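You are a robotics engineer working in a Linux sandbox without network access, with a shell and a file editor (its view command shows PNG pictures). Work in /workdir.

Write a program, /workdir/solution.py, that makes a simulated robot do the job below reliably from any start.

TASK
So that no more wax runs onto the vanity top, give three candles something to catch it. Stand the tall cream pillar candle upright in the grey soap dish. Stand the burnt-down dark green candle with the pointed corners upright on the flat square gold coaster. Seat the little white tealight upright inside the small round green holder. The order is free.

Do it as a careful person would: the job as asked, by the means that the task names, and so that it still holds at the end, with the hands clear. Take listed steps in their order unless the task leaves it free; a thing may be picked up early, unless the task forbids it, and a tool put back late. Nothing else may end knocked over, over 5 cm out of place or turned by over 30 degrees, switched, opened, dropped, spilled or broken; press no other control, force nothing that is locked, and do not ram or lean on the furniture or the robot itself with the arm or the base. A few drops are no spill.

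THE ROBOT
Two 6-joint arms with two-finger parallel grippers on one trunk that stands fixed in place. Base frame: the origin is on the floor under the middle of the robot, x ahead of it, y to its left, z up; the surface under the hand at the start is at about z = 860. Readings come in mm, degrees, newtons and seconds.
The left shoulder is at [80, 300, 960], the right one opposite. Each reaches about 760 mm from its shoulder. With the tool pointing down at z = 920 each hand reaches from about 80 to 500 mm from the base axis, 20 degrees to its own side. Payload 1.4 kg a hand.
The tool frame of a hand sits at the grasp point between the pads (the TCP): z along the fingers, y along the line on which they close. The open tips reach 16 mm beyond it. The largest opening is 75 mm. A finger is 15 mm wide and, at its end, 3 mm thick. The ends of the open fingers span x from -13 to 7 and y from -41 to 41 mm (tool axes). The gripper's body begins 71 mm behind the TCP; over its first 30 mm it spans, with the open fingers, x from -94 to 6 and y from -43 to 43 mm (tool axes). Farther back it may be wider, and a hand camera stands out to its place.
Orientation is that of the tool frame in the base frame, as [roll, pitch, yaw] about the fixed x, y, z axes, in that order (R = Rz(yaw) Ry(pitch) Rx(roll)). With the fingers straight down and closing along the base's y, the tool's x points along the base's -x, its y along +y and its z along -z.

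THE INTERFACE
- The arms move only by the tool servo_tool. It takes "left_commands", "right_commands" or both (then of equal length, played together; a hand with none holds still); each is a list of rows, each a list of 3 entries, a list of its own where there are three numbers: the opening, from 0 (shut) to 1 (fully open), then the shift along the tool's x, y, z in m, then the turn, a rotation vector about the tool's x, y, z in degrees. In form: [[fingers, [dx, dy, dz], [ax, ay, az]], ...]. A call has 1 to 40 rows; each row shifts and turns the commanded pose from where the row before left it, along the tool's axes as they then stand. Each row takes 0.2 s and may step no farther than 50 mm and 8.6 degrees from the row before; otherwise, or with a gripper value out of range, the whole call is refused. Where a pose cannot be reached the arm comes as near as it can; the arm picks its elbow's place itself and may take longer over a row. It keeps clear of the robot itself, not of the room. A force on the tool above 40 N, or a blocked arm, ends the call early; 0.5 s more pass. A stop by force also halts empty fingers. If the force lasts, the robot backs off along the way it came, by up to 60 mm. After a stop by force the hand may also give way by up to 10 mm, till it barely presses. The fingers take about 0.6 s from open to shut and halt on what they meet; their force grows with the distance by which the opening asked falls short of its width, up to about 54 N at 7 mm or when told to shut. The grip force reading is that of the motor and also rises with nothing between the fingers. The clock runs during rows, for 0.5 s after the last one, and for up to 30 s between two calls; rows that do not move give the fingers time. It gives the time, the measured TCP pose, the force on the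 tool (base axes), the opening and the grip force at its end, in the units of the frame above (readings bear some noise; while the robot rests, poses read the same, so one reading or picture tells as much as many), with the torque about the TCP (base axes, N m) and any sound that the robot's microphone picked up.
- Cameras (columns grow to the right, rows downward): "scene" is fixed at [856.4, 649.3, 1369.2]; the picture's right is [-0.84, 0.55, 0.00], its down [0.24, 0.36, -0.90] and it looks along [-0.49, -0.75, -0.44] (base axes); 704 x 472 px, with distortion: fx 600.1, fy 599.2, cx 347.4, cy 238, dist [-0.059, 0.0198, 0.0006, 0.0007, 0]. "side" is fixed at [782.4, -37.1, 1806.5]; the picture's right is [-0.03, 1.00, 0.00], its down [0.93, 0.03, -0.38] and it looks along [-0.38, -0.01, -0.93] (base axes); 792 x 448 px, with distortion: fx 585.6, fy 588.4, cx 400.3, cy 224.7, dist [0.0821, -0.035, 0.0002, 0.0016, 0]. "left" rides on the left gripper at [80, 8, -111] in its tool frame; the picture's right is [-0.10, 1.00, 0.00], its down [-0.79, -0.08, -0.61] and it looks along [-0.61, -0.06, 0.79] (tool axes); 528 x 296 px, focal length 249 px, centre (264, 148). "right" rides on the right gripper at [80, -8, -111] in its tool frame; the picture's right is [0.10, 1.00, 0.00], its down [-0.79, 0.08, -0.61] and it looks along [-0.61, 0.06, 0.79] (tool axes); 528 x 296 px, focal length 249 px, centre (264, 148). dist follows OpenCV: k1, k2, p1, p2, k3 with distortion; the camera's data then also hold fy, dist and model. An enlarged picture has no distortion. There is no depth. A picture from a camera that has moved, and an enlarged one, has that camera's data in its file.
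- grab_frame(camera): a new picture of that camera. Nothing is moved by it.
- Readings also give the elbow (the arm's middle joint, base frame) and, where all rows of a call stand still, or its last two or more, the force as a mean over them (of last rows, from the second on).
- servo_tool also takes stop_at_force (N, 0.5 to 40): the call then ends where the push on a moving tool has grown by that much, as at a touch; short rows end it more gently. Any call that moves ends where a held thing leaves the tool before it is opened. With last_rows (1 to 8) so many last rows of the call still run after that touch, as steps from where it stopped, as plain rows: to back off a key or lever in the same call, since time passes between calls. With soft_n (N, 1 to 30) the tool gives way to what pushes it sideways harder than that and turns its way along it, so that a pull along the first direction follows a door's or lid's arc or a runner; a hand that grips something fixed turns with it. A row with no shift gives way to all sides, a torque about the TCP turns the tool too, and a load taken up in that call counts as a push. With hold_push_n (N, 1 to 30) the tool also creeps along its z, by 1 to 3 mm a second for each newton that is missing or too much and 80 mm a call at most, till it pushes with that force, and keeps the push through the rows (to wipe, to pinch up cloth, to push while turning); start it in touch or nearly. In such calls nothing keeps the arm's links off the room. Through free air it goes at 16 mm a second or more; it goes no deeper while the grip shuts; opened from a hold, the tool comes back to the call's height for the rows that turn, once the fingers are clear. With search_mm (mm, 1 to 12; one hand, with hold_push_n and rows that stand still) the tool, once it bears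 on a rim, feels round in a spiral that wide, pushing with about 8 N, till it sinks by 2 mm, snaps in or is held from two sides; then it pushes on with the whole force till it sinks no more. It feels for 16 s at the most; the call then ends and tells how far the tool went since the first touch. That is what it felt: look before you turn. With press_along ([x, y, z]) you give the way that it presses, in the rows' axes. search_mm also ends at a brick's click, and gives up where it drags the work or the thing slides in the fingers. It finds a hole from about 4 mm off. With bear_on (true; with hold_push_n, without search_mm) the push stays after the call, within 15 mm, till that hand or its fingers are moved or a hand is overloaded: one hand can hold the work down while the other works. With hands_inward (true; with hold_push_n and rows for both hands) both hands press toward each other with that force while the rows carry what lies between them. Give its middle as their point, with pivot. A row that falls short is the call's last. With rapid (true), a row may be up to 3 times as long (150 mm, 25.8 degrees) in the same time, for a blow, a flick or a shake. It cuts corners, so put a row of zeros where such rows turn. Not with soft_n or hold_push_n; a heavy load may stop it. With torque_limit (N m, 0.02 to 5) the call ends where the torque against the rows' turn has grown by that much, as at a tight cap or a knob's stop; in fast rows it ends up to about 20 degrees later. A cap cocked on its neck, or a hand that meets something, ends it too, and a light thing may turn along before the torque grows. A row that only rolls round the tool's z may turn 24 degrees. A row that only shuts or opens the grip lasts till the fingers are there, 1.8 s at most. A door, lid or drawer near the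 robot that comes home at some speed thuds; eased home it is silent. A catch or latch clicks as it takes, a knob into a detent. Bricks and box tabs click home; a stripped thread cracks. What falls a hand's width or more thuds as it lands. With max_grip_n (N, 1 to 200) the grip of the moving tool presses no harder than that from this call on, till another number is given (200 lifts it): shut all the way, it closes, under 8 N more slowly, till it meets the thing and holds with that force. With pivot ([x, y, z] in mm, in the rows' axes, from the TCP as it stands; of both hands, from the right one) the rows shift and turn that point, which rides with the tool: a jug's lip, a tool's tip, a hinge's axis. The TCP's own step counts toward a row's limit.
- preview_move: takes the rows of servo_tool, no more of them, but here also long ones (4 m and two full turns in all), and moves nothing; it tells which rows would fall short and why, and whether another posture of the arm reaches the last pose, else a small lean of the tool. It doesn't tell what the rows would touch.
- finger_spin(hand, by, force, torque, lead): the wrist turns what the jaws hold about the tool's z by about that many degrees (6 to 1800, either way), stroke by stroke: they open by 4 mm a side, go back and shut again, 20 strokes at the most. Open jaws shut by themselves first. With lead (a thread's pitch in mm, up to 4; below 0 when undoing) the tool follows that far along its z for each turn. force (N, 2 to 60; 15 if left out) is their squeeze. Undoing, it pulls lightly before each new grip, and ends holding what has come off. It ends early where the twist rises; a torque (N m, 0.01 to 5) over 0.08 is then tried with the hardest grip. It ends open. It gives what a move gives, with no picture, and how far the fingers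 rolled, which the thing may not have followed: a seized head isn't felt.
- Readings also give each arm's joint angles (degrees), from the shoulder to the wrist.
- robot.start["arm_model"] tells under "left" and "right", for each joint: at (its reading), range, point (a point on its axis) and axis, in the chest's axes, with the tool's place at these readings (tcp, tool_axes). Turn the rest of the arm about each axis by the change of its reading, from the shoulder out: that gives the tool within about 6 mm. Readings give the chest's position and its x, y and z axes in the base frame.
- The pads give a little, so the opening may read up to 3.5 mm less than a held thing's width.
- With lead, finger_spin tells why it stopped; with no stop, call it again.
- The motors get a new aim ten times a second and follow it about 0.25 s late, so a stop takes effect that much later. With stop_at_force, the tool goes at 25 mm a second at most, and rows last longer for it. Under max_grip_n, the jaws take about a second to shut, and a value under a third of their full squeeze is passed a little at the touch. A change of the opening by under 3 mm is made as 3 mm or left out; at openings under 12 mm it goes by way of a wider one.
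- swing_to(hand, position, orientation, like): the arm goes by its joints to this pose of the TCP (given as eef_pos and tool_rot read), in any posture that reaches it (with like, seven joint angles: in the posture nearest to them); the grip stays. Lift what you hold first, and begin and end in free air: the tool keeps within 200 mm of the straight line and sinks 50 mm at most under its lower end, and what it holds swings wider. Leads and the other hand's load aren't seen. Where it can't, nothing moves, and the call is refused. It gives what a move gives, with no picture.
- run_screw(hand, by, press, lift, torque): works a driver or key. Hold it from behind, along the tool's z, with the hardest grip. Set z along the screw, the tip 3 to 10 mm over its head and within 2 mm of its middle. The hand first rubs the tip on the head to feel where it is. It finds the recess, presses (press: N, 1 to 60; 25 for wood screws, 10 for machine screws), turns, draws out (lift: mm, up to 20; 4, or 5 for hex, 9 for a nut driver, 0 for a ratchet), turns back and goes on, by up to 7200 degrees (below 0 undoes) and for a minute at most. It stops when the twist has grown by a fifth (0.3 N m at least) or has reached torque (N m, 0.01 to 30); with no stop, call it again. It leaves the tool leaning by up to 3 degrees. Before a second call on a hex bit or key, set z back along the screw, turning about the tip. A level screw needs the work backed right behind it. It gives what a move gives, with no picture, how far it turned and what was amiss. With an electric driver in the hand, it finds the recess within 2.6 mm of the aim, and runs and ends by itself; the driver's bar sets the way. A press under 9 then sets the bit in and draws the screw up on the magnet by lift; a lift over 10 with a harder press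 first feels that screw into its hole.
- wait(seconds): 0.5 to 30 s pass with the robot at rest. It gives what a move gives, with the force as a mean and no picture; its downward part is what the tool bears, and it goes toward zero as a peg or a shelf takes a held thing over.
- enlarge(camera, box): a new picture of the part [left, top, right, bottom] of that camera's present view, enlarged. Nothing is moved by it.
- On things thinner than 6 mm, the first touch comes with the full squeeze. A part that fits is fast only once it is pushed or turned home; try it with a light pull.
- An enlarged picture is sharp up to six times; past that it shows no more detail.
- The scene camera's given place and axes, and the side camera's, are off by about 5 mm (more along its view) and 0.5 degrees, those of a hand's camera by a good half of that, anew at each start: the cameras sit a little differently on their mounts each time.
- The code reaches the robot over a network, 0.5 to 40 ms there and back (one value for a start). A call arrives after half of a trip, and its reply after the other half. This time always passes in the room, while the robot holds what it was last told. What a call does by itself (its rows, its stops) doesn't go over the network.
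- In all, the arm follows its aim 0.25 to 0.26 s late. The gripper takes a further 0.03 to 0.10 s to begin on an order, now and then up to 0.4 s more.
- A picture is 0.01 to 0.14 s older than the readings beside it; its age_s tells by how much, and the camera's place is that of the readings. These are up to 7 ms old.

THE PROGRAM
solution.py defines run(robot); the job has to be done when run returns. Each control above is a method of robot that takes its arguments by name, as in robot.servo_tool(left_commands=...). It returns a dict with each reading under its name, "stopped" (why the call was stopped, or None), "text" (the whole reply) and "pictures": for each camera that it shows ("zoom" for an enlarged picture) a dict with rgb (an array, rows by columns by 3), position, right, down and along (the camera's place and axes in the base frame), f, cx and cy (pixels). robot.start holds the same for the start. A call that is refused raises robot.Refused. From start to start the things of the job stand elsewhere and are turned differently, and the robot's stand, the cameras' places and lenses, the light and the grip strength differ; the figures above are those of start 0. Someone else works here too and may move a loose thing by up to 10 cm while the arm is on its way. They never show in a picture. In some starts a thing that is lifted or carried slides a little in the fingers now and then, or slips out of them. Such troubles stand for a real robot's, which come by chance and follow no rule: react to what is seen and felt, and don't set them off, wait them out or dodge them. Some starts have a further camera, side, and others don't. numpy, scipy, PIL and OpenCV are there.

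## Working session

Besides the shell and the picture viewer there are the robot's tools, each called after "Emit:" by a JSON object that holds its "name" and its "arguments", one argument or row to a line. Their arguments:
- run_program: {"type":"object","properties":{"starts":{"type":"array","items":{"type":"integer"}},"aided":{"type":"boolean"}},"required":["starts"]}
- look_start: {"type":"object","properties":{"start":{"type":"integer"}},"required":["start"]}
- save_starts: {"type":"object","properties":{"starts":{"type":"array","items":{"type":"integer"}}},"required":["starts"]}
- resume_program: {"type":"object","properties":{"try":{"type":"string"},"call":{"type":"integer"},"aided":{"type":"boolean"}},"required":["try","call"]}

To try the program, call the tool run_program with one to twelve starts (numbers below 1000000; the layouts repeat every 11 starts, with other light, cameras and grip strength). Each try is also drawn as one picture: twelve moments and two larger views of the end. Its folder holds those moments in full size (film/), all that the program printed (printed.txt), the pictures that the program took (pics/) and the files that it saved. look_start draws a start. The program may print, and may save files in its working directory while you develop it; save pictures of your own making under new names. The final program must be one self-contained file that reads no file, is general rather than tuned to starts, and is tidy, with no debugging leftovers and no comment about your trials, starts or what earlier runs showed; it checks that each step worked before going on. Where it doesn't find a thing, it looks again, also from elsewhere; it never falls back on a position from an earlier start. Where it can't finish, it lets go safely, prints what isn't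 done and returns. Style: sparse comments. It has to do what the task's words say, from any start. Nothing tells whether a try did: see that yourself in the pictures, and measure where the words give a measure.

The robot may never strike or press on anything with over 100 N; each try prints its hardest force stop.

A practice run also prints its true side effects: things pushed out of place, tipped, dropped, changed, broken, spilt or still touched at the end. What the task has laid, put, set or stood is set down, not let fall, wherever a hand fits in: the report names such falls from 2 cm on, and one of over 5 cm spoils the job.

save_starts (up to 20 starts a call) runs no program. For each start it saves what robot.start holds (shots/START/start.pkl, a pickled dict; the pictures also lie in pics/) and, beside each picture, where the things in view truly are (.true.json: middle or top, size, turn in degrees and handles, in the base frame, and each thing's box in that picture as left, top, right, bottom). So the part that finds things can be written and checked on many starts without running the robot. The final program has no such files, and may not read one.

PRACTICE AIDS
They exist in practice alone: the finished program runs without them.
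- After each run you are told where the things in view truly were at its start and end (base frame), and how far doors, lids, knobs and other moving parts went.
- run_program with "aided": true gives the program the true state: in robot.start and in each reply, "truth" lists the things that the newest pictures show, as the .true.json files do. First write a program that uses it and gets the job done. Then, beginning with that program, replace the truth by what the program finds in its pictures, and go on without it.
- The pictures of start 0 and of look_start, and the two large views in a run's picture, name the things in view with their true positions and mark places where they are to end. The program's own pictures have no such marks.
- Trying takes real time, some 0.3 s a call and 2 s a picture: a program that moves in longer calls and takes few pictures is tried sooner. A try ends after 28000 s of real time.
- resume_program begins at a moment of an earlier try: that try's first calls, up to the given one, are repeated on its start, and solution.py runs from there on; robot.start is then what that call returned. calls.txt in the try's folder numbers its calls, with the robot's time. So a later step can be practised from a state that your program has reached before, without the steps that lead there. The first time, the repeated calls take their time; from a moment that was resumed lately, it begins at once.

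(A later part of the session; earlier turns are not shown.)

```bash
cd /workdir; mkdir -p dev; cat > dev/common.py <<'E'
import pickle, json, glob, numpy as np, cv2
def load(s):
    return pickle.load(open(f'/workdir/shots/{s}/start.pkl','rb'))
def truth(s):
    out={}
    for f in glob.glob(f'/workdir/shots/{s}/pics/*.true.json'):
        for t in json.load(open(f))['things']:
            n=t['name']+(' top' if 'top' in t and 'centre' not in t else '')
            out[n]=t
    return out
def save(p,rgb): cv2.imwrite(p,cv2.cvtColor(np.ascontiguousarray(rgb),cv2.COLOR_RGB2BGR))
def grid(ims,cols):
    h=max(i.shape[0] for i in ims); w=max(i.shape[1] for i in ims)
    rows=(len(ims)+cols-1)//cols
    G=np.zeros((rows*h,cols*w,3),np.uint8)
    for k,i in enumerate(ims):
        r,c=divmod(k,cols); G[r*h:r*h+i.shape[0],c*w:c*w+i.shape[1]]=i
    return G
E
cd dev; python3 -c "
from common import *
N=['pillar candle','soap dish','burnt-down candle','candle coaster','tealight','tealight holder']
for s in range(20):
    d=load(s);T=truth(s)
    print(s,list(d['pictures']),d['left_eef_pos'],d['right_eef_pos'],d['chest position'], d['pictures']['scene']['position'], d['pictures']['scene']['rgb'].shape,d['pictures']['scene']['f'])
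    for n in N:
        t=T.get(n)
        print('    ',n,(t['centre'],t['size'],t['yaw'],t['foot_top_z']) if t else None)
    print('    ',T.get('tealight holder top'))
    print('    ',[(n,t.get('centre')) for n,t in T.items() if n not in N and 'moves' not in t and n!='tealight holder top'])
save('/tmp/a.png',grid([load(s)['pictures']['scene']['rgb'] for s in range(6)],2))
save('/tmp/b.png',grid([load(s)['pictures']['scene']['rgb'] for s in range(6,12)],2))
"
```

```text
0 ['scene', 'right', 'left', 'side'] [398.1, 299.8, 886.4] [398.2, -302.8, 885.1] [-0.0, 0.1, 960.0] [ 856.4  649.3 1369.2] (472, 704, 3) 600.1
     pillar candle ([652.0, 69.0, 919.0], [68.0, 68.0, 119.0], 171.0, [860.0, 979.0])
     soap dish ([525.0, 165.0, 872.0], [125.0, 90.0, 24.0], 53.0, [860.0, 884.0])
     burnt-down candle ([650.0, -132.0, 892.0], [63.0, 60.0, 64.0], -90.0, [860.0, 924.0])
     candle coaster ([590.0, -270.0, 861.0], [64.0, 64.0, 2.0], -90.0, [860.0, 862.0])
     tealight ([470.0, -287.0, 868.0], [38.0, 38.0, 17.0], 102.0, [860.0, 877.0])
     tealight holder ([552.0, -81.0, 873.0], [60.0, 58.0, 26.0], 137.0, [860.0, 886.0])
     {'name': 'tealight holder', 'top': [552.0, -81.0, 868.0], 'size': [42.0, 42.0], 'yaw': 137.0}
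     [('candle lighter', [490.0, -604.0, 870.0]), ('face cloth', [518.0, 548.0, 863.0]), ('plastic scraper', [570.0, -535.0, 867.0]), ('small dish', [705.0, -395.0, 875.0]), ('candle snuffer', [763.0, 90.0, 877.0])]
1 ['scene', 'right', 'left', 'side'] [397.4, 300.3, 886.0] [397.8, -303.5, 884.8] [-0.0, -0.0, 959.8] [ 731.6  732.9 1362.9] (472, 704, 3) 519.8
     pillar candle ([586.0, 113.0, 919.0], [68.0, 68.0, 119.0], -100.0, [860.0, 979.0])
     soap dish ([543.0, 306.0, 872.0], [125.0, 90.0, 24.0], 87.0, [860.0, 884.0])
     burnt-down candle ([600.0, -32.0, 892.0], [63.0, 60.0, 64.0], -90.0, [860.0, 924.0])
     candle coaster ([540.0, -170.0, 861.0], [64.0, 64.0, 2.0], -90.0, [860.0, 862.0])
     tealight ([500.0, -69.0, 868.0], [38.0, 38.0, 17.0], 107.0, [860.0, 877.0])
     tealight holder ([493.0, 98.0, 873.0], [60.0, 58.0, 26.0], -11.0, [860.0, 886.0])
     {'name': 'tealight holder', 'top': [493.0, 98.0, 868.0], 'size': [42.0, 42.0], 'yaw': -11.0}
     [('candle lighter', [440.0, -504.0, 870.0]), ('plastic scraper', [520.0, -435.0, 867.0]), ('small dish', [655.0, -295.0, 875.0]), ('candle snuffer', [713.0, 190.0, 877.0]), ('face cloth', [468.0, 648.0, 863.0])]
2 ['scene', 'right', 'left', 'side'] [397.6, 298.8, 885.9] [399.8, -300.6, 885.5] [0.1, 0.0, 960.0] [ 956.3 -514.  1381.1] (472, 704, 3) 556.7
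     pillar candle ([617.0, 147.0, 919.0], [68.0, 68.0, 119.0], 16.0, [860.0, 979.0])
     soap dish ([480.0, 365.0, 872.0], [125.0, 90.0, 24.0], 75.0, [860.0, 884.0])
     burnt-down candle ([600.0, 18.0, 892.0], [63.0, 60.0, 64.0], -90.0, [860.0, 924.0])
     candle coaster ([540.0, -120.0, 861.0], [64.0, 64.0, 2.0], -90.0, [860.0, 862.0])
     tealight ([476.0, -37.0, 868.0], [38.0, 38.0, 17.0], 27.0, [860.0, 877.0])
     tealight holder ([462.0, 138.0, 873.0], [60.0, 58.0, 26.0], 155.0, [860.0, 886.0])
     {'name': 'tealight holder', 'top': [462.0, 138.0, 868.0], 'size': [42.0, 42.0], 'yaw': 155.0}
     [('candle lighter', [440.0, -454.0, 870.0]), ('plastic scraper', [520.0, -385.0, 867.0]), ('small dish', [655.0, -245.0, 875.0]), ('candle snuffer', [713.0, 240.0, 877.0]), ('hair dryer', [716.0, -489.0, 883.0])]
3 ['scene', 'right', 'left', 'side'] [308.2, 302.1, 886.2] [398.0, -297.2, 885.5] [0.2, -0.2, 960.1] [ 717.3  826.8 1218.5] (472, 704, 3) 598.5
     pillar candle ([617.0, 230.0, 919.0], [68.0, 68.0, 119.0], 68.0, [860.0, 979.0])
     soap dish ([412.0, 340.0, 872.0], [125.0, 90.0, 24.0], 60.0, [860.0, 884.0])
     burnt-down candle ([600.0, 18.0, 892.0], [63.0, 60.0, 64.0], -90.0, [860.0, 924.0])
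     candle coaster ([540.0, -120.0, 861.0], [64.0, 64.0, 2.0], -90.0, [860.0, 862.0])
     tealight ([433.0, 9.0, 868.0], [38.0, 38.0, 17.0], -47.0, [860.0, 877.0])
     tealight holder ([410.0, 114.0, 873.0], [60.0, 58.0, 26.0], -121.0, [860.0, 886.0])
     {'name': 'tealight holder', 'top': [410.0, 114.0, 868.0], 'size': [42.0, 42.0], 'yaw': -121.0}
     [('candle lighter', [440.0, -454.0, 870.0]), ('plastic scraper', [520.0, -385.0, 867.0]), ('small dish', [655.0, -245.0, 875.0]), ('hair dryer', [716.0, -489.0, 883.0])]
4 ['scene', 'right', 'left', 'side'] [397.2, 300.6, 886.6] [398.3, -302.3, 884.9] [0.1, 0.0, 960.0] [ 871.5  741.7 1284.5] (472, 704, 3) 574.5
     pillar candle ([683.0, 252.0, 919.0], [68.0, 68.0, 119.0], 4.0, [860.0, 979.0])
     soap dish ([555.0, 312.0, 872.0], [125.0, 90.0, 24.0], -101.0, [860.0, 884.0])
     burnt-down candle ([650.0, -32.0, 892.0], [63.0, 60.0, 64.0], -90.0, [860.0, 924.0])
     candle coaster ([590.0, -170.0, 861.0], [64.0, 64.0, 2.0], -90.0, [860.0, 862.0])
     tealight ([498.0, -106.0, 868.0], [38.0, 38.0, 17.0], -24.0, [860.0, 877.0])
     tealight holder ([512.0, 16.0, 873.0], [60.0, 58.0, 26.0], 90.0, [860.0, 886.0])
     {'name': 'tealight holder', 'top': [512.0, 16.0, 868.0], 'size': [42.0, 42.0], 'yaw': 90.0}
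     [('candle lighter', [490.0, -504.0, 870.0]), ('plastic scraper', [570.0, -435.0, 867.0]), ('small dish', [705.0, -295.0, 875.0]), ('face cloth', [518.0, 648.0, 863.0]), ('candle snuffer', [763.0, 190.0, 877.0])]
5 ['scene', 'right', 'left', 'side'] [305.8, 300.4, 885.8] [396.6, -301.2, 885.3] [0.1, -0.1, 960.0] [ 895.7  669.7 1200.7] (472, 704, 3) 600.1
     pillar candle ([625.0, 158.0, 919.0], [68.0, 68.0, 119.0], -75.0, [860.0, 979.0])
     soap dish ([434.0, 319.0, 872.0], [125.0, 90.0, 24.0], -9.0, [860.0, 884.0])
     burnt-down candle ([600.0, -32.0, 892.0], [63.0, 60.0, 64.0], -90.0, [860.0, 924.0])
     candle coaster ([540.0, -170.0, 861.0], [64.0, 64.0, 2.0], -90.0, [860.0, 862.0])
     tealight ([457.0, 69.0, 868.0], [38.0, 38.0, 17.0], -150.0, [860.0, 877.0])
     tealight holder ([378.0, 89.0, 873.0], [60.0, 58.0, 26.0], -174.0, [860.0, 886.0])
     {'name': 'tealight holder', 'top': [378.0, 89.0, 868.0], 'size': [42.0, 42.0], 'yaw': -174.0}
     [('candle lighter', [440.0, -504.0, 870.0]), ('plastic scraper', [520.0, -435.0, 867.0]), ('small dish', [655.0, -295.0, 875.0]), ('hair dryer', [716.0, -539.0, 883.0]), ('face cloth', [468.0, 648.0, 863.0]), ('bath oil bottle', [789.0, -291.0, 919.0])]
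6 ['scene', 'right', 'left', 'side'] [306.3, 299.7, 885.9] [396.6, -303.1, 885.1] [0.0, 0.2, 960.1] [ 786.4  978.4 1490.4] (472, 704, 3) 600.1
     pillar candle ([589.0, 153.0, 919.0], [68.0, 68.0, 119.0], -69.0, [860.0, 979.0])
     soap dish ([458.0, 224.0, 872.0], [125.0, 90.0, 24.0], -176.0, [860.0, 884.0])
     burnt-down candle ([600.0, -32.0, 892.0], [63.0, 60.0, 64.0], -90.0, [860.0, 924.0])
     candle coaster ([540.0, -170.0, 861.0], [64.0, 64.0, 2.0], -90.0, [860.0, 862.0])
     tealight ([413.0, -188.0, 868.0], [38.0, 38.0, 17.0], 28.0, [860.0, 877.0])
     tealight holder ([403.0, 22.0, 873.0], [60.0, 58.0, 26.0], -78.0, [860.0, 886.0])
     {'name': 'tealight holder', 'top': [403.0, 22.0, 868.0], 'size': [42.0, 42.0], 'yaw': -78.0}
     [('candle lighter', [440.0, -504.0, 870.0]), ('plastic scraper', [520.0, -435.0, 867.0]), ('small dish', [655.0, -295.0, 875.0]), ('hair dryer', [716.0, -539.0, 883.0]), ('face cloth', [468.0, 648.0, 863.0]), ('bath oil bottle', [789.0, -291.0, 919.0])]
7 ['scene', 'right', 'left', 'side'] [305.9, 302.6, 885.4] [397.9, -303.1, 884.9] [0.1, 0.1, 960.1] [ 906.2  649.2 1232.1] (472, 704, 3) 600.1
     pillar candle ([652.0, 143.0, 919.0], [68.0, 68.0, 119.0], 12.0, [860.0, 979.0])
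     soap dish ([457.0, 234.0, 872.0], [125.0, 90.0, 24.0], 97.0, [860.0, 884.0])
     burnt-down candle ([650.0, -82.0, 892.0], [63.0, 60.0, 64.0], -90.0, [860.0, 924.0])
     candle coaster ([590.0, -220.0, 861.0], [64.0, 64.0, 2.0], -90.0, [860.0, 862.0])
     tealight ([500.0, -175.0, 868.0], [38.0, 38.0, 17.0], 36.0, [860.0, 877.0])
     tealight holder ([481.0, 77.0, 873.0], [60.0, 58.0, 26.0], 166.0, [860.0, 886.0])
     {'name': 'tealight holder', 'top': [481.0, 77.0, 868.0], 'size': [42.0, 42.0], 'yaw': 166.0}
     [('candle lighter', [490.0, -554.0, 870.0]), ('plastic scraper', [570.0, -485.0, 867.0]), ('small dish', [705.0, -345.0, 875.0]), ('face cloth', [518.0, 598.0, 863.0]), ('hair dryer', [766.0, -589.0, 883.0]), ('bath oil bottle', [839.0, -341.0, 919.0])]
8 ['scene', 'right', 'left', 'side'] [306.3, 300.3, 884.4] [306.2, -302.3, 884.4] [-0.1, 0.0, 959.8] [ 745.   718.  1371.8] (472, 704, 3) 555.2
     pillar candle ([552.0, 197.0, 919.0], [68.0, 68.0, 119.0], -169.0, [860.0, 979.0])
     soap dish ([473.0, 333.0, 872.0], [125.0, 90.0, 24.0], -21.0, [860.0, 884.0])
     burnt-down candle ([550.0, 18.0, 892.0], [63.0, 60.0, 64.0], -90.0, [860.0, 924.0])
     candle coaster ([490.0, -120.0, 861.0], [64.0, 64.0, 2.0], -90.0, [860.0, 862.0])
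     tealight ([326.0, 106.0, 868.0], [38.0, 38.0, 17.0], -107.0, [860.0, 877.0])
     tealight holder ([392.0, -17.0, 873.0], [60.0, 58.0, 26.0], -96.0, [860.0, 886.0])
     {'name': 'tealight holder', 'top': [392.0, -17.0, 868.0], 'size': [42.0, 42.0], 'yaw': -96.0}
     [('candle lighter', [390.0, -454.0, 870.0]), ('plastic scraper', [470.0, -385.0, 867.0]), ('small dish', [605.0, -245.0, 875.0]), ('candle snuffer', [663.0, 240.0, 877.0]), ('hair dryer', [666.0, -489.0, 883.0])]
9 ['scene', 'right', 'left', 'side'] [398.2, 301.0, 886.4] [397.7, -300.8, 885.2] [0.0, 0.0, 960.0] [ 919.7 1141.7 1434.4] (472, 704, 3) 600.1
     pillar candle ([635.0, 230.0, 919.0], [68.0, 68.0, 119.0], -42.0, [860.0, 979.0])
     soap dish ([605.0, 390.0, 872.0], [125.0, 90.0, 24.0], 50.0, [860.0, 884.0])
     burnt-down candle ([650.0, 18.0, 892.0], [63.0, 60.0, 64.0], -90.0, [860.0, 924.0])
     candle coaster ([590.0, -120.0, 861.0], [64.0, 64.0, 2.0], -90.0, [860.0, 862.0])
     tealight ([454.0, -150.0, 868.0], [38.0, 38.0, 17.0], 84.0, [860.0, 877.0])
     tealight holder ([494.0, 91.0, 873.0], [60.0, 58.0, 26.0], 134.0, [860.0, 886.0])
     {'name': 'tealight holder', 'top': [494.0, 91.0, 868.0], 'size': [42.0, 42.0], 'yaw': 134.0}
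     [('candle lighter', [490.0, -454.0, 870.0]), ('plastic scraper', [570.0, -385.0, 867.0]), ('small dish', [705.0, -245.0, 875.0]), ('candle snuffer', [763.0, 240.0, 877.0]), ('hair dryer', [766.0, -489.0, 883.0]), ('face cloth', [518.0, 698.0, 863.0])]
10 ['scene', 'right', 'left', 'side'] [306.8, 299.9, 886.2] [397.6, -302.1, 885.4] [-0.1, 0.1, 959.9] [ 900.2  667.6 1190.8] (472, 704, 3) 600.1
     pillar candle ([575.0, 198.0, 919.0], [68.0, 68.0, 119.0], 91.0, [860.0, 979.0])
     soap dish ([464.0, 305.0, 872.0], [125.0, 90.0, 24.0], 4.0, [860.0, 884.0])
     burnt-down candle ([600.0, 18.0, 892.0], [63.0, 60.0, 64.0], -90.0, [860.0, 924.0])
     candle coaster ([540.0, -120.0, 861.0], [64.0, 64.0, 2.0], -90.0, [860.0, 862.0])
     tealight ([398.0, 36.0, 868.0], [38.0, 38.0, 17.0], -136.0, [860.0, 877.0])
     tealight holder ([490.0, 107.0, 873.0], [60.0, 58.0, 26.0], -165.0, [860.0, 886.0])
     {'name': 'tealight holder', 'top': [490.0, 107.0, 868.0], 'size': [42.0, 42.0], 'yaw': -165.0}
     [('candle lighter', [440.0, -454.0, 870.0]), ('plastic scraper', [520.0, -385.0, 867.0]), ('small dish', [655.0, -245.0, 875.0]), ('hair dryer', [716.0, -489.0, 883.0])]
11 ['scene', 'right', 'left', 'side'] [398.2, 299.6, 886.9] [398.1, -299.1, 885.3] [-0.1, 0.1, 959.9] [ 910.9 -674.2 1250.4] (472, 704, 3) 515.1
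     pillar candle ([652.0, 69.0, 919.0], [68.0, 68.0, 119.0], 171.0, [860.0, 979.0])
     soap dish ([525.0, 165.0, 872.0], [125.0, 90.0, 24.0], 53.0, [860.0, 884.0])
     burnt-down candle ([650.0, -132.0, 892.0], [63.0, 60.0, 64.0], -90.0, [860.0, 924.0])
     candle coaster ([590.0, -270.0, 861.0], [64.0, 64.0, 2.0], -90.0, [860.0, 862.0])
     tealight ([470.0, -287.0, 868.0], [38.0, 38.0, 17.0], 102.0, [860.0, 877.0])
     tealight holder ([552.0, -81.0, 873.0], [60.0, 58.0, 26.0], 137.0, [860.0, 886.0])
     {'name': 'tealight holder', 'top': [552.0, -81.0, 868.0], 'size': [42.0, 42.0], 'yaw': 137.0}
     [('face cloth', [518.0, 548.0, 863.0]), ('candle lighter', [490.0, -604.0, 870.0]), ('plastic scraper', [570.0, -535.0, 867.0]), ('small dish', [705.0, -395.0, 875.0]), ('candle snuffer', [763.0, 90.0, 877.0]), ('sponge', [830.0, 250.0, 876.0])]
12 ['scene', 'right', 'left', 'side'] [397.5, 300.6, 886.0] [397.8, -303.6, 885.0] [-0.1, -0.1, 959.9] [ 854.1  664.3 1369.3] (472, 704, 3) 544.3
     pillar candle ([586.0, 113.0, 919.0], [68.0, 68.0, 119.0], -100.0, [860.0, 979.0])
     soap dish ([543.0, 306.0, 872.0], [125.0, 90.0, 24.0], 87.0, [860.0, 884.0])
     burnt-down candle ([600.0, -32.0, 892.0], [63.0, 60.0, 64.0], -90.0, [860.0, 924.0])
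     candle coaster ([540.0, -170.0, 861.0], [64.0, 64.0, 2.0], -90.0, [860.0, 862.0])
     tealight ([500.0, -69.0, 868.0], [38.0, 38.0, 17.0], 107.0, [860.0, 877.0])
     tealight holder ([493.0, 98.0, 873.0], [60.0, 58.0, 26.0], -11.0, [860.0, 886.0])
     {'name': 'tealight holder', 'top': [493.0, 98.0, 868.0], 'size': [42.0, 42.0], 'yaw': -11.0}
     [('candle lighter', [440.0, -504.0, 870.0]), ('plastic scraper', [520.0, -435.0, 867.0]), ('small dish', [655.0, -295.0, 875.0]), ('candle snuffer', [713.0, 190.0, 877.0]), ('face cloth', [468.0, 648.0, 863.0]), ('hair dryer', [716.0, -539.0, 883.0])]
13 ['scene', 'right', 'left', 'side'] [397.1, 297.4, 885.6] [399.6, -300.5, 885.5] [0.1, -0.0, 959.9] [ 840.7  751.8 1344.1] (472, 704, 3) 594.3
     pillar candle ([617.0, 147.0, 919.0], [68.0, 68.0, 119.0], 16.0, [860.0, 979.0])
     soap dish ([480.0, 365.0, 872.0], [125.0, 90.0, 24.0], 75.0, [860.0, 884.0])
     burnt-down candle ([600.0, 18.0, 892.0], [63.0, 60.0, 64.0], -90.0, [860.0, 924.0])
     candle coaster ([540.0, -120.0, 861.0], [64.0, 64.0, 2.0], -90.0, [860.0, 862.0])
     tealight ([476.0, -37.0, 868.0], [38.0, 38.0, 17.0], 27.0, [860.0, 877.0])
     tealight holder ([462.0, 138.0, 873.0], [60.0, 58.0, 26.0], 155.0, [860.0, 886.0])
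     {'name': 'tealight holder', 'top': [462.0, 138.0, 868.0], 'size': [42.0, 42.0], 'yaw': 155.0}
     [('candle lighter', [440.0, -454.0, 870.0]), ('plastic scraper', [520.0, -385.0, 867.0]), ('small dish', [655.0, -245.0, 875.0]), ('candle snuffer', [713.0, 240.0, 877.0]), ('hair dryer', [716.0, -489.0, 883.0])]
14 ['scene', 'right', 'left', 'side'] [307.8, 300.2, 886.2] [397.7, -303.2, 885.0] [0.1, -0.0, 960.1] [ 761.2  799.6 1251. ] (472, 704, 3) 600.1
     pillar candle ([617.0, 230.0, 919.0], [68.0, 68.0, 119.0], 68.0, [860.0, 979.0])
     soap dish ([412.0, 340.0, 872.0], [125.0, 90.0, 24.0], 60.0, [860.0, 884.0])
     burnt-down candle ([600.0, 18.0, 892.0], [63.0, 60.0, 64.0], -90.0, [860.0, 924.0])
     candle coaster ([540.0, -120.0, 861.0], [64.0, 64.0, 2.0], -90.0, [860.0, 862.0])
     tealight ([433.0, 9.0, 868.0], [38.0, 38.0, 17.0], -47.0, [860.0, 877.0])
     tealight holder ([410.0, 114.0, 873.0], [60.0, 58.0, 26.0], -121.0, [860.0, 886.0])
     {'name': 'tealight holder', 'top': [410.0, 114.0, 868.0], 'size': [42.0, 42.0], 'yaw': -121.0}
     [('candle lighter', [440.0, -454.0, 870.0]), ('plastic scraper', [520.0, -385.0, 867.0]), ('small dish', [655.0, -245.0, 875.0]), ('hair dryer', [716.0, -489.0, 883.0]), ('bath oil bottle', [789.0, -241.0, 919.0])]
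15 ['scene', 'right', 'left', 'side'] [396.8, 300.1, 886.3] [398.3, -302.3, 885.0] [0.1, 0.0, 960.1] [ 671.8 1121.9 1488.5] (472, 704, 3) 600.1
     pillar candle ([683.0, 252.0, 919.0], [68.0, 68.0, 119.0], 4.0, [860.0, 979.0])
     soap dish ([555.0, 312.0, 872.0], [125.0, 90.0, 24.0], -101.0, [860.0, 884.0])
     burnt-down candle ([650.0, -32.0, 892.0], [63.0, 60.0, 64.0], -90.0, [860.0, 924.0])
     candle coaster ([590.0, -170.0, 861.0], [64.0, 64.0, 2.0], -90.0, [860.0, 862.0])
     tealight ([498.0, -106.0, 868.0], [38.0, 38.0, 17.0], -24.0, [860.0, 877.0])
     tealight holder ([512.0, 16.0, 873.0], [60.0, 58.0, 26.0], 90.0, [860.0, 886.0])
     {'name': 'tealight holder', 'top': [512.0, 16.0, 868.0], 'size': [42.0, 42.0], 'yaw': 90.0}
     [('candle lighter', [490.0, -504.0, 870.0]), ('plastic scraper', [570.0, -435.0, 867.0]), ('small dish', [705.0, -295.0, 875.0]), ('face cloth', [518.0, 648.0, 863.0]), ('candle snuffer', [763.0, 190.0, 877.0]), ('hair dryer', [766.0, -539.0, 883.0])]
16 ['scene', 'right', 'left', 'side'] [306.3, 300.1, 886.1] [396.6, -301.4, 885.4] [0.1, 0.0, 960.0] [ 892.4  635.1 1309.2] (472, 704, 3) 600.1
     pillar candle ([625.0, 158.0, 919.0], [68.0, 68.0, 119.0], -75.0, [860.0, 979.0])
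     soap dish ([434.0, 319.0, 872.0], [125.0, 90.0, 24.0], -9.0, [860.0, 884.0])
     burnt-down candle ([600.0, -32.0, 892.0], [63.0, 60.0, 64.0], -90.0, [860.0, 924.0])
     candle coaster ([540.0, -170.0, 861.0], [64.0, 64.0, 2.0], -90.0, [860.0, 862.0])
     tealight ([457.0, 69.0, 868.0], [38.0, 38.0, 17.0], -150.0, [860.0, 877.0])
     tealight holder ([378.0, 89.0, 873.0], [60.0, 58.0, 26.0], -174.0, [860.0, 886.0])
     {'name': 'tealight holder', 'top': [378.0, 89.0, 868.0], 'size': [42.0, 42.0], 'yaw': -174.0}
     [('candle lighter', [440.0, -504.0, 870.0]), ('plastic scraper', [520.0, -435.0, 867.0]), ('small dish', [655.0, -295.0, 875.0]), ('hair dryer', [716.0, -539.0, 883.0]), ('face cloth', [468.0, 648.0, 863.0]), ('bath oil bottle', [789.0, -291.0, 919.0])]
17 ['scene', 'right', 'left', 'side'] [308.3, 302.1, 885.4] [396.9, -299.4, 885.1] [-0.1, 0.1, 960.0] [ 665.7  683.6 1349.9] (472, 704, 3) 585.1
     pillar candle ([589.0, 153.0, 919.0], [68.0, 68.0, 119.0], -69.0, [860.0, 979.0])
     soap dish ([458.0, 224.0, 872.0], [125.0, 90.0, 24.0], -176.0, [860.0, 884.0])
     burnt-down candle ([600.0, -32.0, 892.0], [63.0, 60.0, 64.0], -90.0, [860.0, 924.0])
     candle coaster ([540.0, -170.0, 861.0], [64.0, 64.0, 2.0], -90.0, [860.0, 862.0])
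     tealight ([413.0, -188.0, 868.0], [38.0, 38.0, 17.0], 28.0, [860.0, 877.0])
     tealight holder ([403.0, 22.0, 873.0], [60.0, 58.0, 26.0], -78.0, [860.0, 886.0])
     {'name': 'tealight holder', 'top': [403.0, 22.0, 868.0], 'size': [42.0, 42.0], 'yaw': -78.0}
     [('candle lighter', [440.0, -504.0, 870.0]), ('plastic scraper', [520.0, -435.0, 867.0]), ('small dish', [655.0, -295.0, 875.0]), ('hair dryer', [716.0, -539.0, 883.0]), ('face cloth', [468.0, 648.0, 863.0]), ('bath oil bottle', [789.0, -291.0, 919.0])]
18 ['scene', 'right', 'left', 'side'] [305.8, 301.0, 886.1] [398.0, -303.2, 885.3] [-0.0, -0.1, 960.0] [ 617.9 1052.8 1508.7] (472, 704, 3) 600.1
     pillar candle ([652.0, 143.0, 919.0], [68.0, 68.0, 119.0], 12.0, [860.0, 979.0])
     soap dish ([457.0, 234.0, 872.0], [125.0, 90.0, 24.0], 97.0, [860.0, 884.0])
     burnt-down candle ([650.0, -82.0, 892.0], [63.0, 60.0, 64.0], -90.0, [860.0, 924.0])
     candle coaster ([590.0, -220.0, 861.0], [64.0, 64.0, 2.0], -90.0, [860.0, 862.0])
     tealight ([500.0, -175.0, 868.0], [38.0, 38.0, 17.0], 36.0, [860.0, 877.0])
     tealight holder ([481.0, 77.0, 873.0], [60.0, 58.0, 26.0], 166.0, [860.0, 886.0])
     {'name': 'tealight holder', 'top': [481.0, 77.0, 868.0], 'size': [42.0, 42.0], 'yaw': 166.0}
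     [('candle lighter', [490.0, -554.0, 870.0]), ('plastic scraper', [570.0, -485.0, 867.0]), ('small dish', [705.0, -345.0, 875.0]), ('face cloth', [518.0, 598.0, 863.0]), ('hair dryer', [766.0, -589.0, 883.0]), ('bath oil bottle', [839.0, -341.0, 919.0])]
19 ['scene', 'right', 'left', 'side'] [306.4, 298.8, 884.4] [306.4, -300.2, 884.3] [-0.0, -0.0, 960.2] [ 746.9  754.2 1281.1] (472, 704, 3) 560.8
     pillar candle ([552.0, 197.0, 919.0], [68.0, 68.0, 119.0], -169.0, [860.0, 979.0])
     soap dish ([473.0, 333.0, 872.0], [125.0, 90.0, 24.0], -21.0, [860.0, 884.0])
     burnt-down candle ([550.0, 18.0, 892.0], [63.0, 60.0, 64.0], -90.0, [860.0, 924.0])
     candle coaster ([490.0, -120.0, 861.0], [64.0, 64.0, 2.0], -90.0, [860.0, 862.0])
     tealight ([326.0, 106.0, 868.0], [38.0, 38.0, 17.0], -107.0, [860.0, 877.0])
     tealight holder ([392.0, -17.0, 873.0], [60.0, 58.0, 26.0], -96.0, [860.0, 886.0])
     {'name': 'tealight holder', 'top': [392.0, -17.0, 868.0], 'size': [42.0, 42.0], 'yaw': -96.0}
     [('candle lighter', [390.0, -454.0, 870.0]), ('plastic scraper', [470.0, -385.0, 867.0]), ('small dish', [605.0, -245.0, 875.0]), ('candle snuffer', [663.0, 240.0, 877.0]), ('hair dryer', [666.0, -489.0, 883.0])]
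```

View /tmp/a.png

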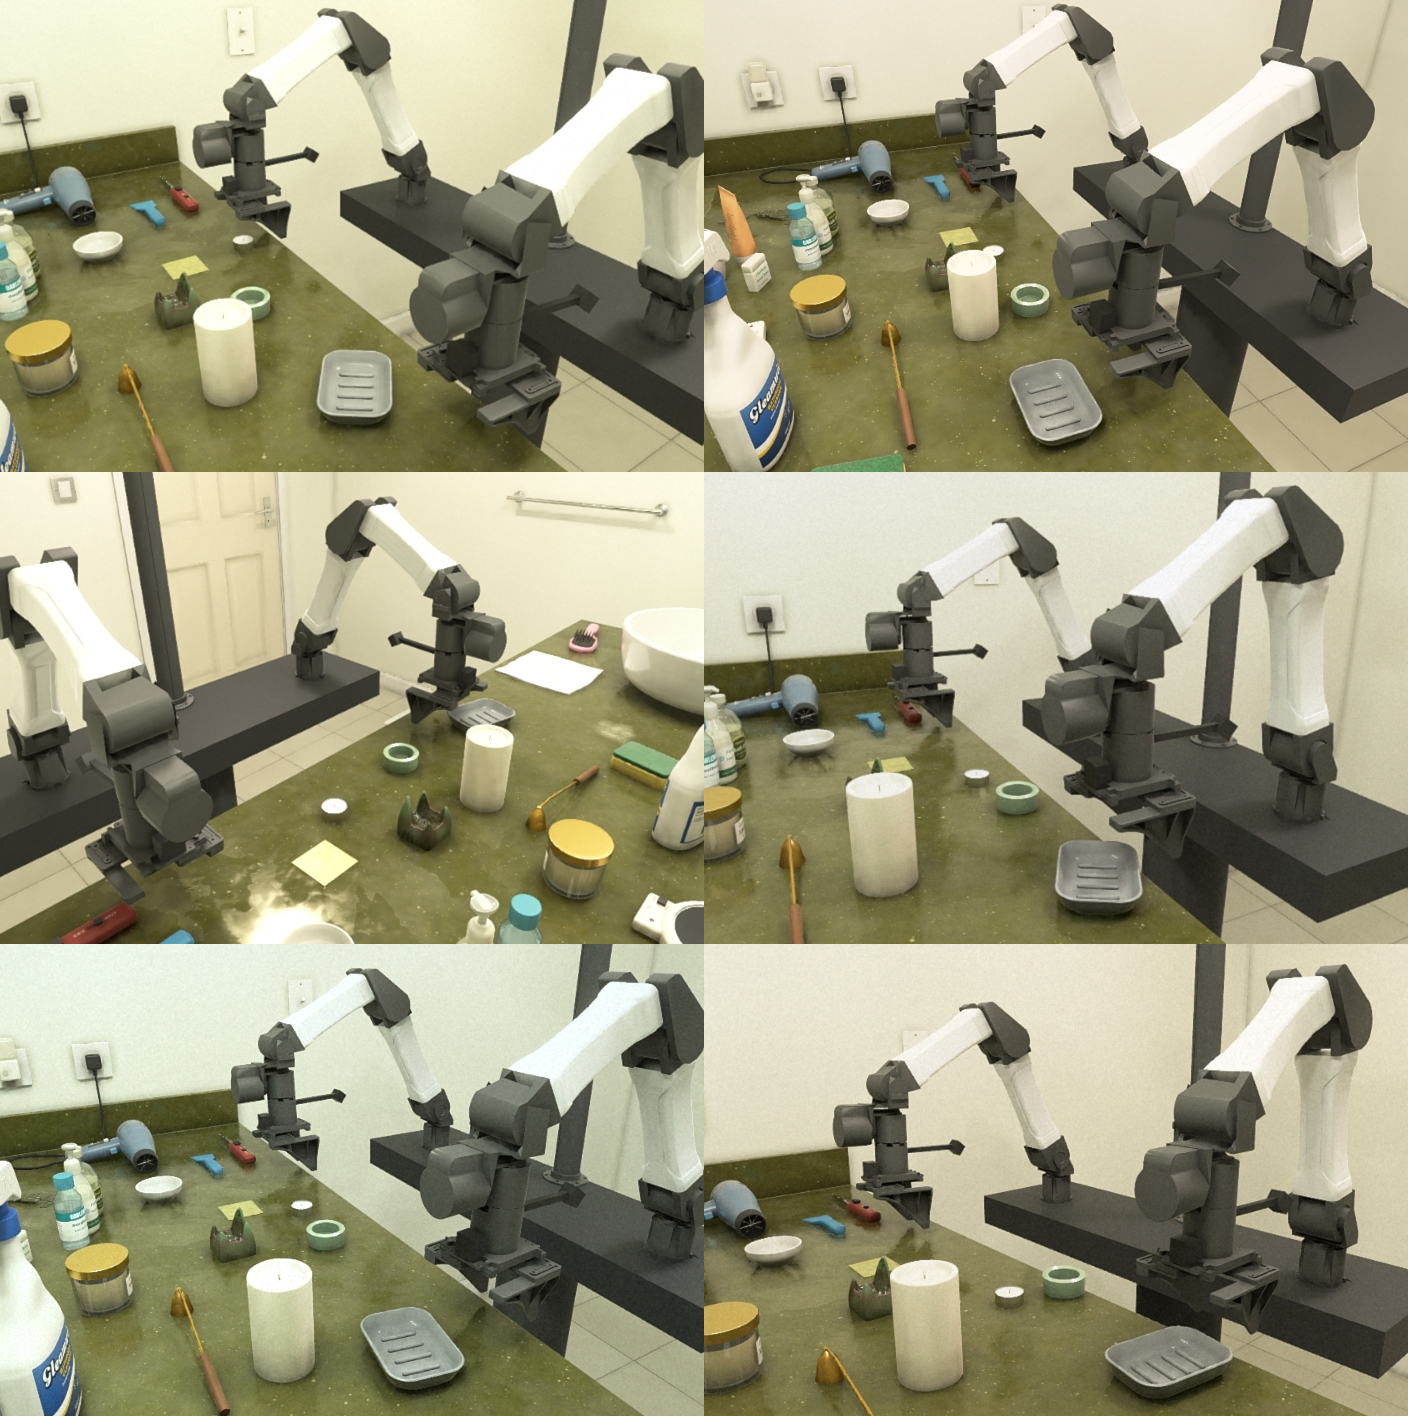

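View /tmp/b.png

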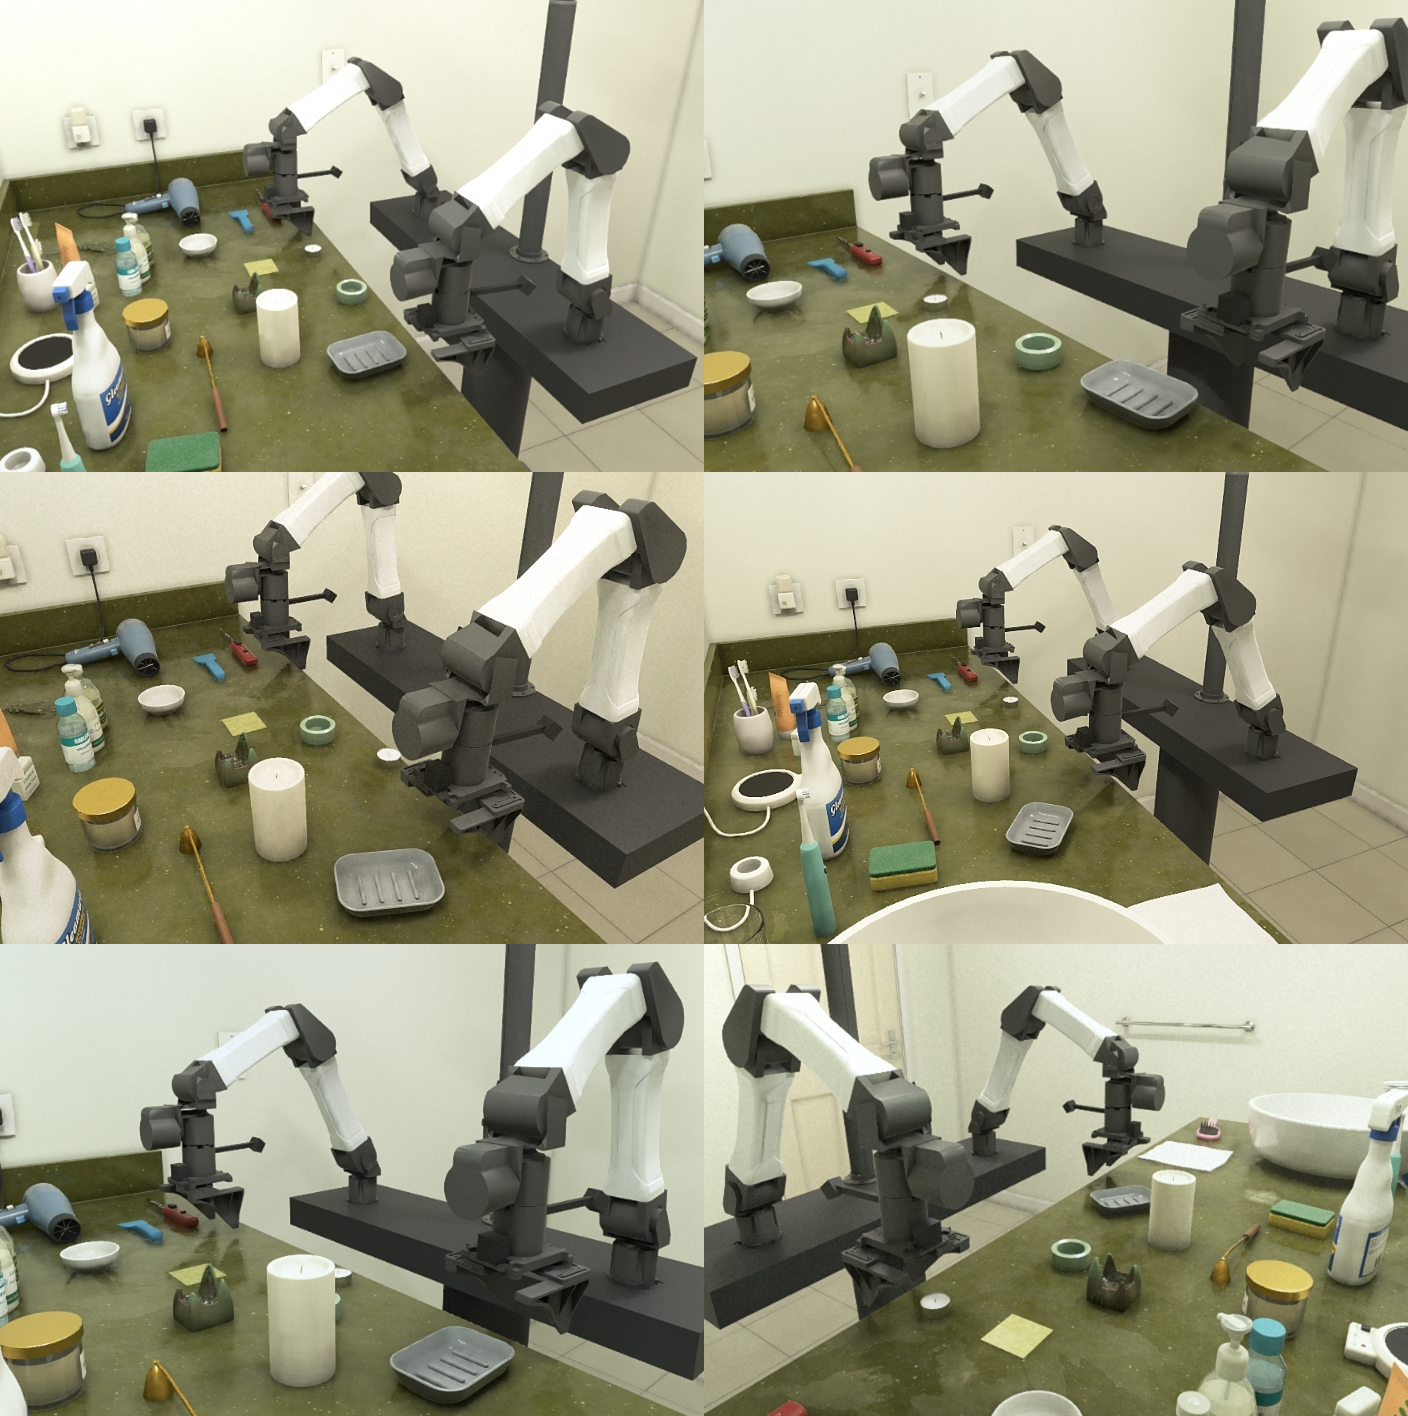

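```bash
cd /workdir/dev; python3 -c "
from common import *
save('/tmp/a.png',grid([load(s)['pictures']['side']['rgb'] for s in range(1,7)],2))
for s in range(20):
    p=load(s)['pictures']['side']; print(s,p['position'],p['along'],p['f'],p['rgb'].shape)
"
```

```text
0 [ 782.4  -37.1 1806.5] [-0.3761 -0.0129 -0.9265] 585.6 (448, 792, 3)
1 [ 636.6    9.1 1842. ] [-0.23    0.0833 -0.9696] 585.6 (448, 792, 3)
2 [ 552.4  344.3 1838. ] [-0.1283 -0.2807 -0.9512] 473.0 (448, 792, 3)
3 [ 564.8  310.9 1833.9] [-0.1694 -0.284  -0.9437] 529.7 (448, 792, 3)
4 [ 721.4  223.7 1823.6] [-0.2534 -0.2099 -0.9443] 504.4 (448, 792, 3)
5 [ 801.1  178.  2133. ] [-0.3378 -0.1027 -0.9356] 585.6 (448, 792, 3)
6 [ 690.7  -44.2 1781.3] [-0.3675  0.1074 -0.9238] 494.9 (448, 792, 3)
7 [ 217.6  -81.9 1821.7] [ 0.3048  0.1727 -0.9366] 536.4 (448, 792, 3)
8 [ 163.1  297.9 1813.8] [ 0.2797 -0.2619 -0.9237] 585.6 (448, 792, 3)
9 [ 695.4  186.4 1872.4] [-0.2539 -0.0789 -0.964 ] 565.7 (448, 792, 3)
10 [ 571.2 -233.7 1798.9] [-0.1949  0.3609 -0.912 ] 474.6 (448, 792, 3)
11 [ 619.7   71.2 1848.3] [-0.1896 -0.105  -0.9762] 585.6 (448, 792, 3)
12 [ 528.4  118.  1857.4] [-0.0876 -0.1214 -0.9887] 402.1 (448, 792, 3)
13 [ 589.7   34.  1878.1] [-0.1843  0.0912 -0.9786] 585.6 (448, 792, 3)
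14 [ 481.3  221.1 2226.3] [-0.0626 -0.1262 -0.99  ] 585.6 (448, 792, 3)
15 [ 708.7  163.  1839.1] [-0.2416 -0.1254 -0.9622] 525.5 (448, 792, 3)
16 [ 648.   162.  2179.7] [-0.2057 -0.0966 -0.9738] 585.6 (448, 792, 3)
17 [ 610.6 -163.3 1790.6] [-0.2538  0.2555 -0.9329] 439.3 (448, 792, 3)
18 [ 725.9  -78.7 1805.5] [-0.3666  0.1158 -0.9231] 454.4 (448, 792, 3)
19 [ 214.3  248.4 1838.8] [ 0.2249 -0.2082 -0.9519] 585.6 (448, 792, 3)
```

View /tmp/a.png

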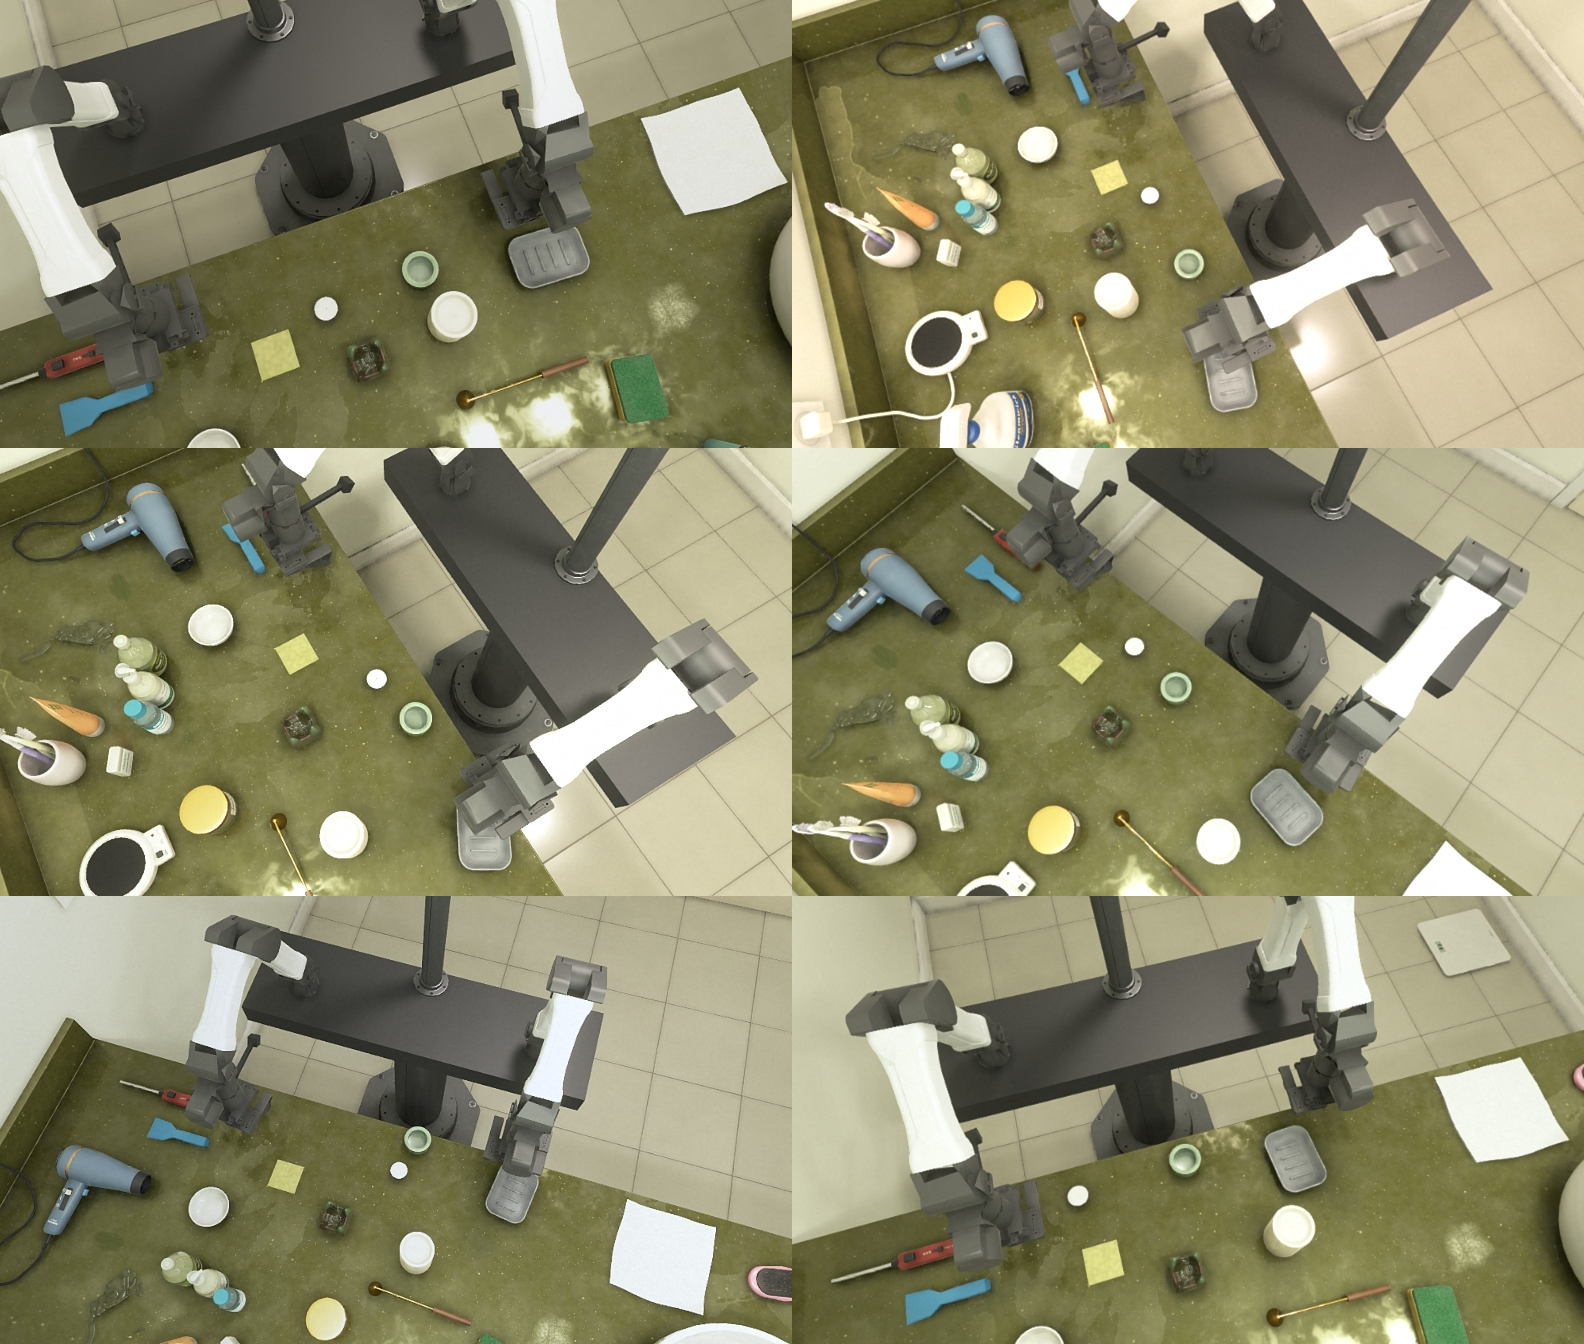

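```bash
cd /workdir/dev; cat > kin.py <<'E'
import numpy as np
from scipy.spatial.transform import Rotation as Rot
from scipy.optimize import least_squares
class Kin:
    def __init__(s,m,chest):
        s.at=np.array(m['at']);s.rng=np.array(m['range']);s.pt=np.array(m['point'])+chest;s.ax=np.array(m['axis'])
        s.tcp=np.array(m['tcp'])+chest;s.R=np.array(m['tool_axes']).T
    def fk(s,q):
        R=np.eye(3);t=np.zeros(3)
        for i in range(7):
            Ri=Rot.from_rotvec(s.ax[i]*np.radians(q[i]-s.at[i])).as_matrix()
            t=t+R@(s.pt[i]-Ri@s.pt[i]);R=R@Ri
        return R@s.tcp+t,R@s.R
    def ik(s,p,R,q0=None):
        idx=[0,1,3,4,5,6]
        q=s.at.copy() if q0 is None else np.array(q0,float)
        def f(x):
            q[idx]=x;pp,RR=s.fk(q)
            return np.r_[pp-p,200*Rot.from_matrix(RR@R.T).as_rotvec()]
        r=least_squares(f,q[idx],bounds=(s.rng[idx,0],s.rng[idx,1]))
        q[idx]=r.x
        return q,np.linalg.norm(r.fun)
def tool(az,tilt):
    return Rot.from_euler('z',az,degrees=True).as_matrix()@Rot.from_euler('y',-tilt,degrees=True).as_matrix()@np.diag([-1.,1,-1])
E
python3 -c "
from common import *
from kin import *
d=load(0);K=Kin(d['arm_model']['left'],np.array(d['chest position']))
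print(tool(0,45))
for z in [875,900,950,1000,1050,1100]:
  out=[]
  for tilt in [0,15,30,40,50,60,75]:
    lo=None;hi=None
    for r in range(200,800,10):
        q,e=K.ik(np.array([60+r,300,z]),tool(0,tilt))
        if e<1 and q[3]<165:
            hi=r;lo=lo or r
    out.append((tilt,lo,hi))
  print(z,out)
print(K.ik(np.array([60+630,300,950]),tool(0,50)))
N=['pillar candle','soap dish','burnt-down candle','candle coaster','tealight','tealight holder']
for s in range(11):
    T=truth(s)
    print(s,[(n[:6],int(np.hypot(T[n]['centre'][0]-60,T[n]['centre'][1]-300)),int(np.hypot(T[n]['centre'][0]-60,T[n]['centre'][1]+300))) for n in N])
"
```

```text
[[-0.70710678  0.          0.70710678]
 [ 0.          1.          0.        ]
 [-0.70710678  0.         -0.70710678]]
875 [(0, 200, 460), (15, 200, 530), (30, 200, 590), (40, 200, 640), (50, 260, 680), (60, 320, 710), (75, 370, 750)]
900 [(0, 200, 450), (15, 200, 520), (30, 200, 590), (40, 200, 630), (50, 200, 670), (60, 290, 710), (75, 370, 750)]
950 [(0, 200, 410), (15, 200, 500), (30, 200, 570), (40, 200, 610), (50, 200, 660), (60, 200, 700), (75, 330, 740)]
1000 [(0, 200, 350), (15, 200, 460), (30, 200, 540), (40, 200, 590), (50, 200, 640), (60, 200, 680), (75, 200, 730)]
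1050 [(0, None, None), (15, 200, 410), (30, 200, 500), (40, 200, 560), (50, 200, 610), (60, 200, 660), (75, 200, 720)]
1100 [(0, None, None), (15, None, None), (30, 200, 460), (40, 200, 520), (50, 200, 570), (60, 200, 620), (75, 200, 690)]
(array([1.62796208e-02, 4.99675134e+01, 0.00000000e+00, 5.19069717e+01,
       2.81321062e+01, 9.00131567e+01, 6.63106840e-03]), np.float64(5.371781749821308e-13))
0 [('pillar', 635, 697), ('soap d', 484, 657), ('burnt-', 731, 613), ('candle', 778, 530), ('tealig', 716, 410), ('tealig', 622, 538)]
1 [('pillar', 558, 668), ('soap d', 483, 774), ('burnt-', 633, 602), ('candle', 671, 497), ('tealig', 574, 496), ('tealig', 477, 588)]
2 [('pillar', 577, 714), ('soap d', 425, 786), ('burnt-', 609, 626), ('candle', 637, 512), ('tealig', 535, 492), ('tealig', 433, 594)]
3 [('pillar', 561, 768), ('soap d', 354, 730), ('burnt-', 609, 626), ('candle', 637, 512), ('tealig', 473, 484), ('tealig', 396, 542)]
4 [('pillar', 624, 832), ('soap d', 495, 787), ('burnt-', 676, 648), ('candle', 708, 545), ('tealig', 597, 479), ('tealig', 533, 551)]
5 [('pillar', 582, 727), ('soap d', 374, 723), ('burnt-', 633, 602), ('candle', 671, 497), ('tealig', 459, 542), ('tealig', 381, 502)]
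6 [('pillar', 549, 696), ('soap d', 405, 658), ('burnt-', 633, 602), ('candle', 671, 497), ('tealig', 602, 370), ('tealig', 441, 470)]
7 [('pillar', 612, 739), ('soap d', 402, 665), ('burnt-', 702, 628), ('candle', 742, 536), ('tealig', 647, 457), ('tealig', 476, 565)]
8 [('pillar', 502, 699), ('soap d', 414, 755), ('burnt-', 565, 584), ('candle', 601, 466), ('tealig', 329, 485), ('tealig', 459, 436)]
9 [('pillar', 579, 782), ('soap d', 552, 879), ('burnt-', 653, 670), ('candle', 676, 559), ('tealig', 598, 421), ('tealig', 481, 584)]
10 [('pillar', 525, 716), ('soap d', 404, 727), ('burnt-', 609, 626), ('candle', 637, 512), ('tealig', 428, 476), ('tealig', 471, 592)]
```

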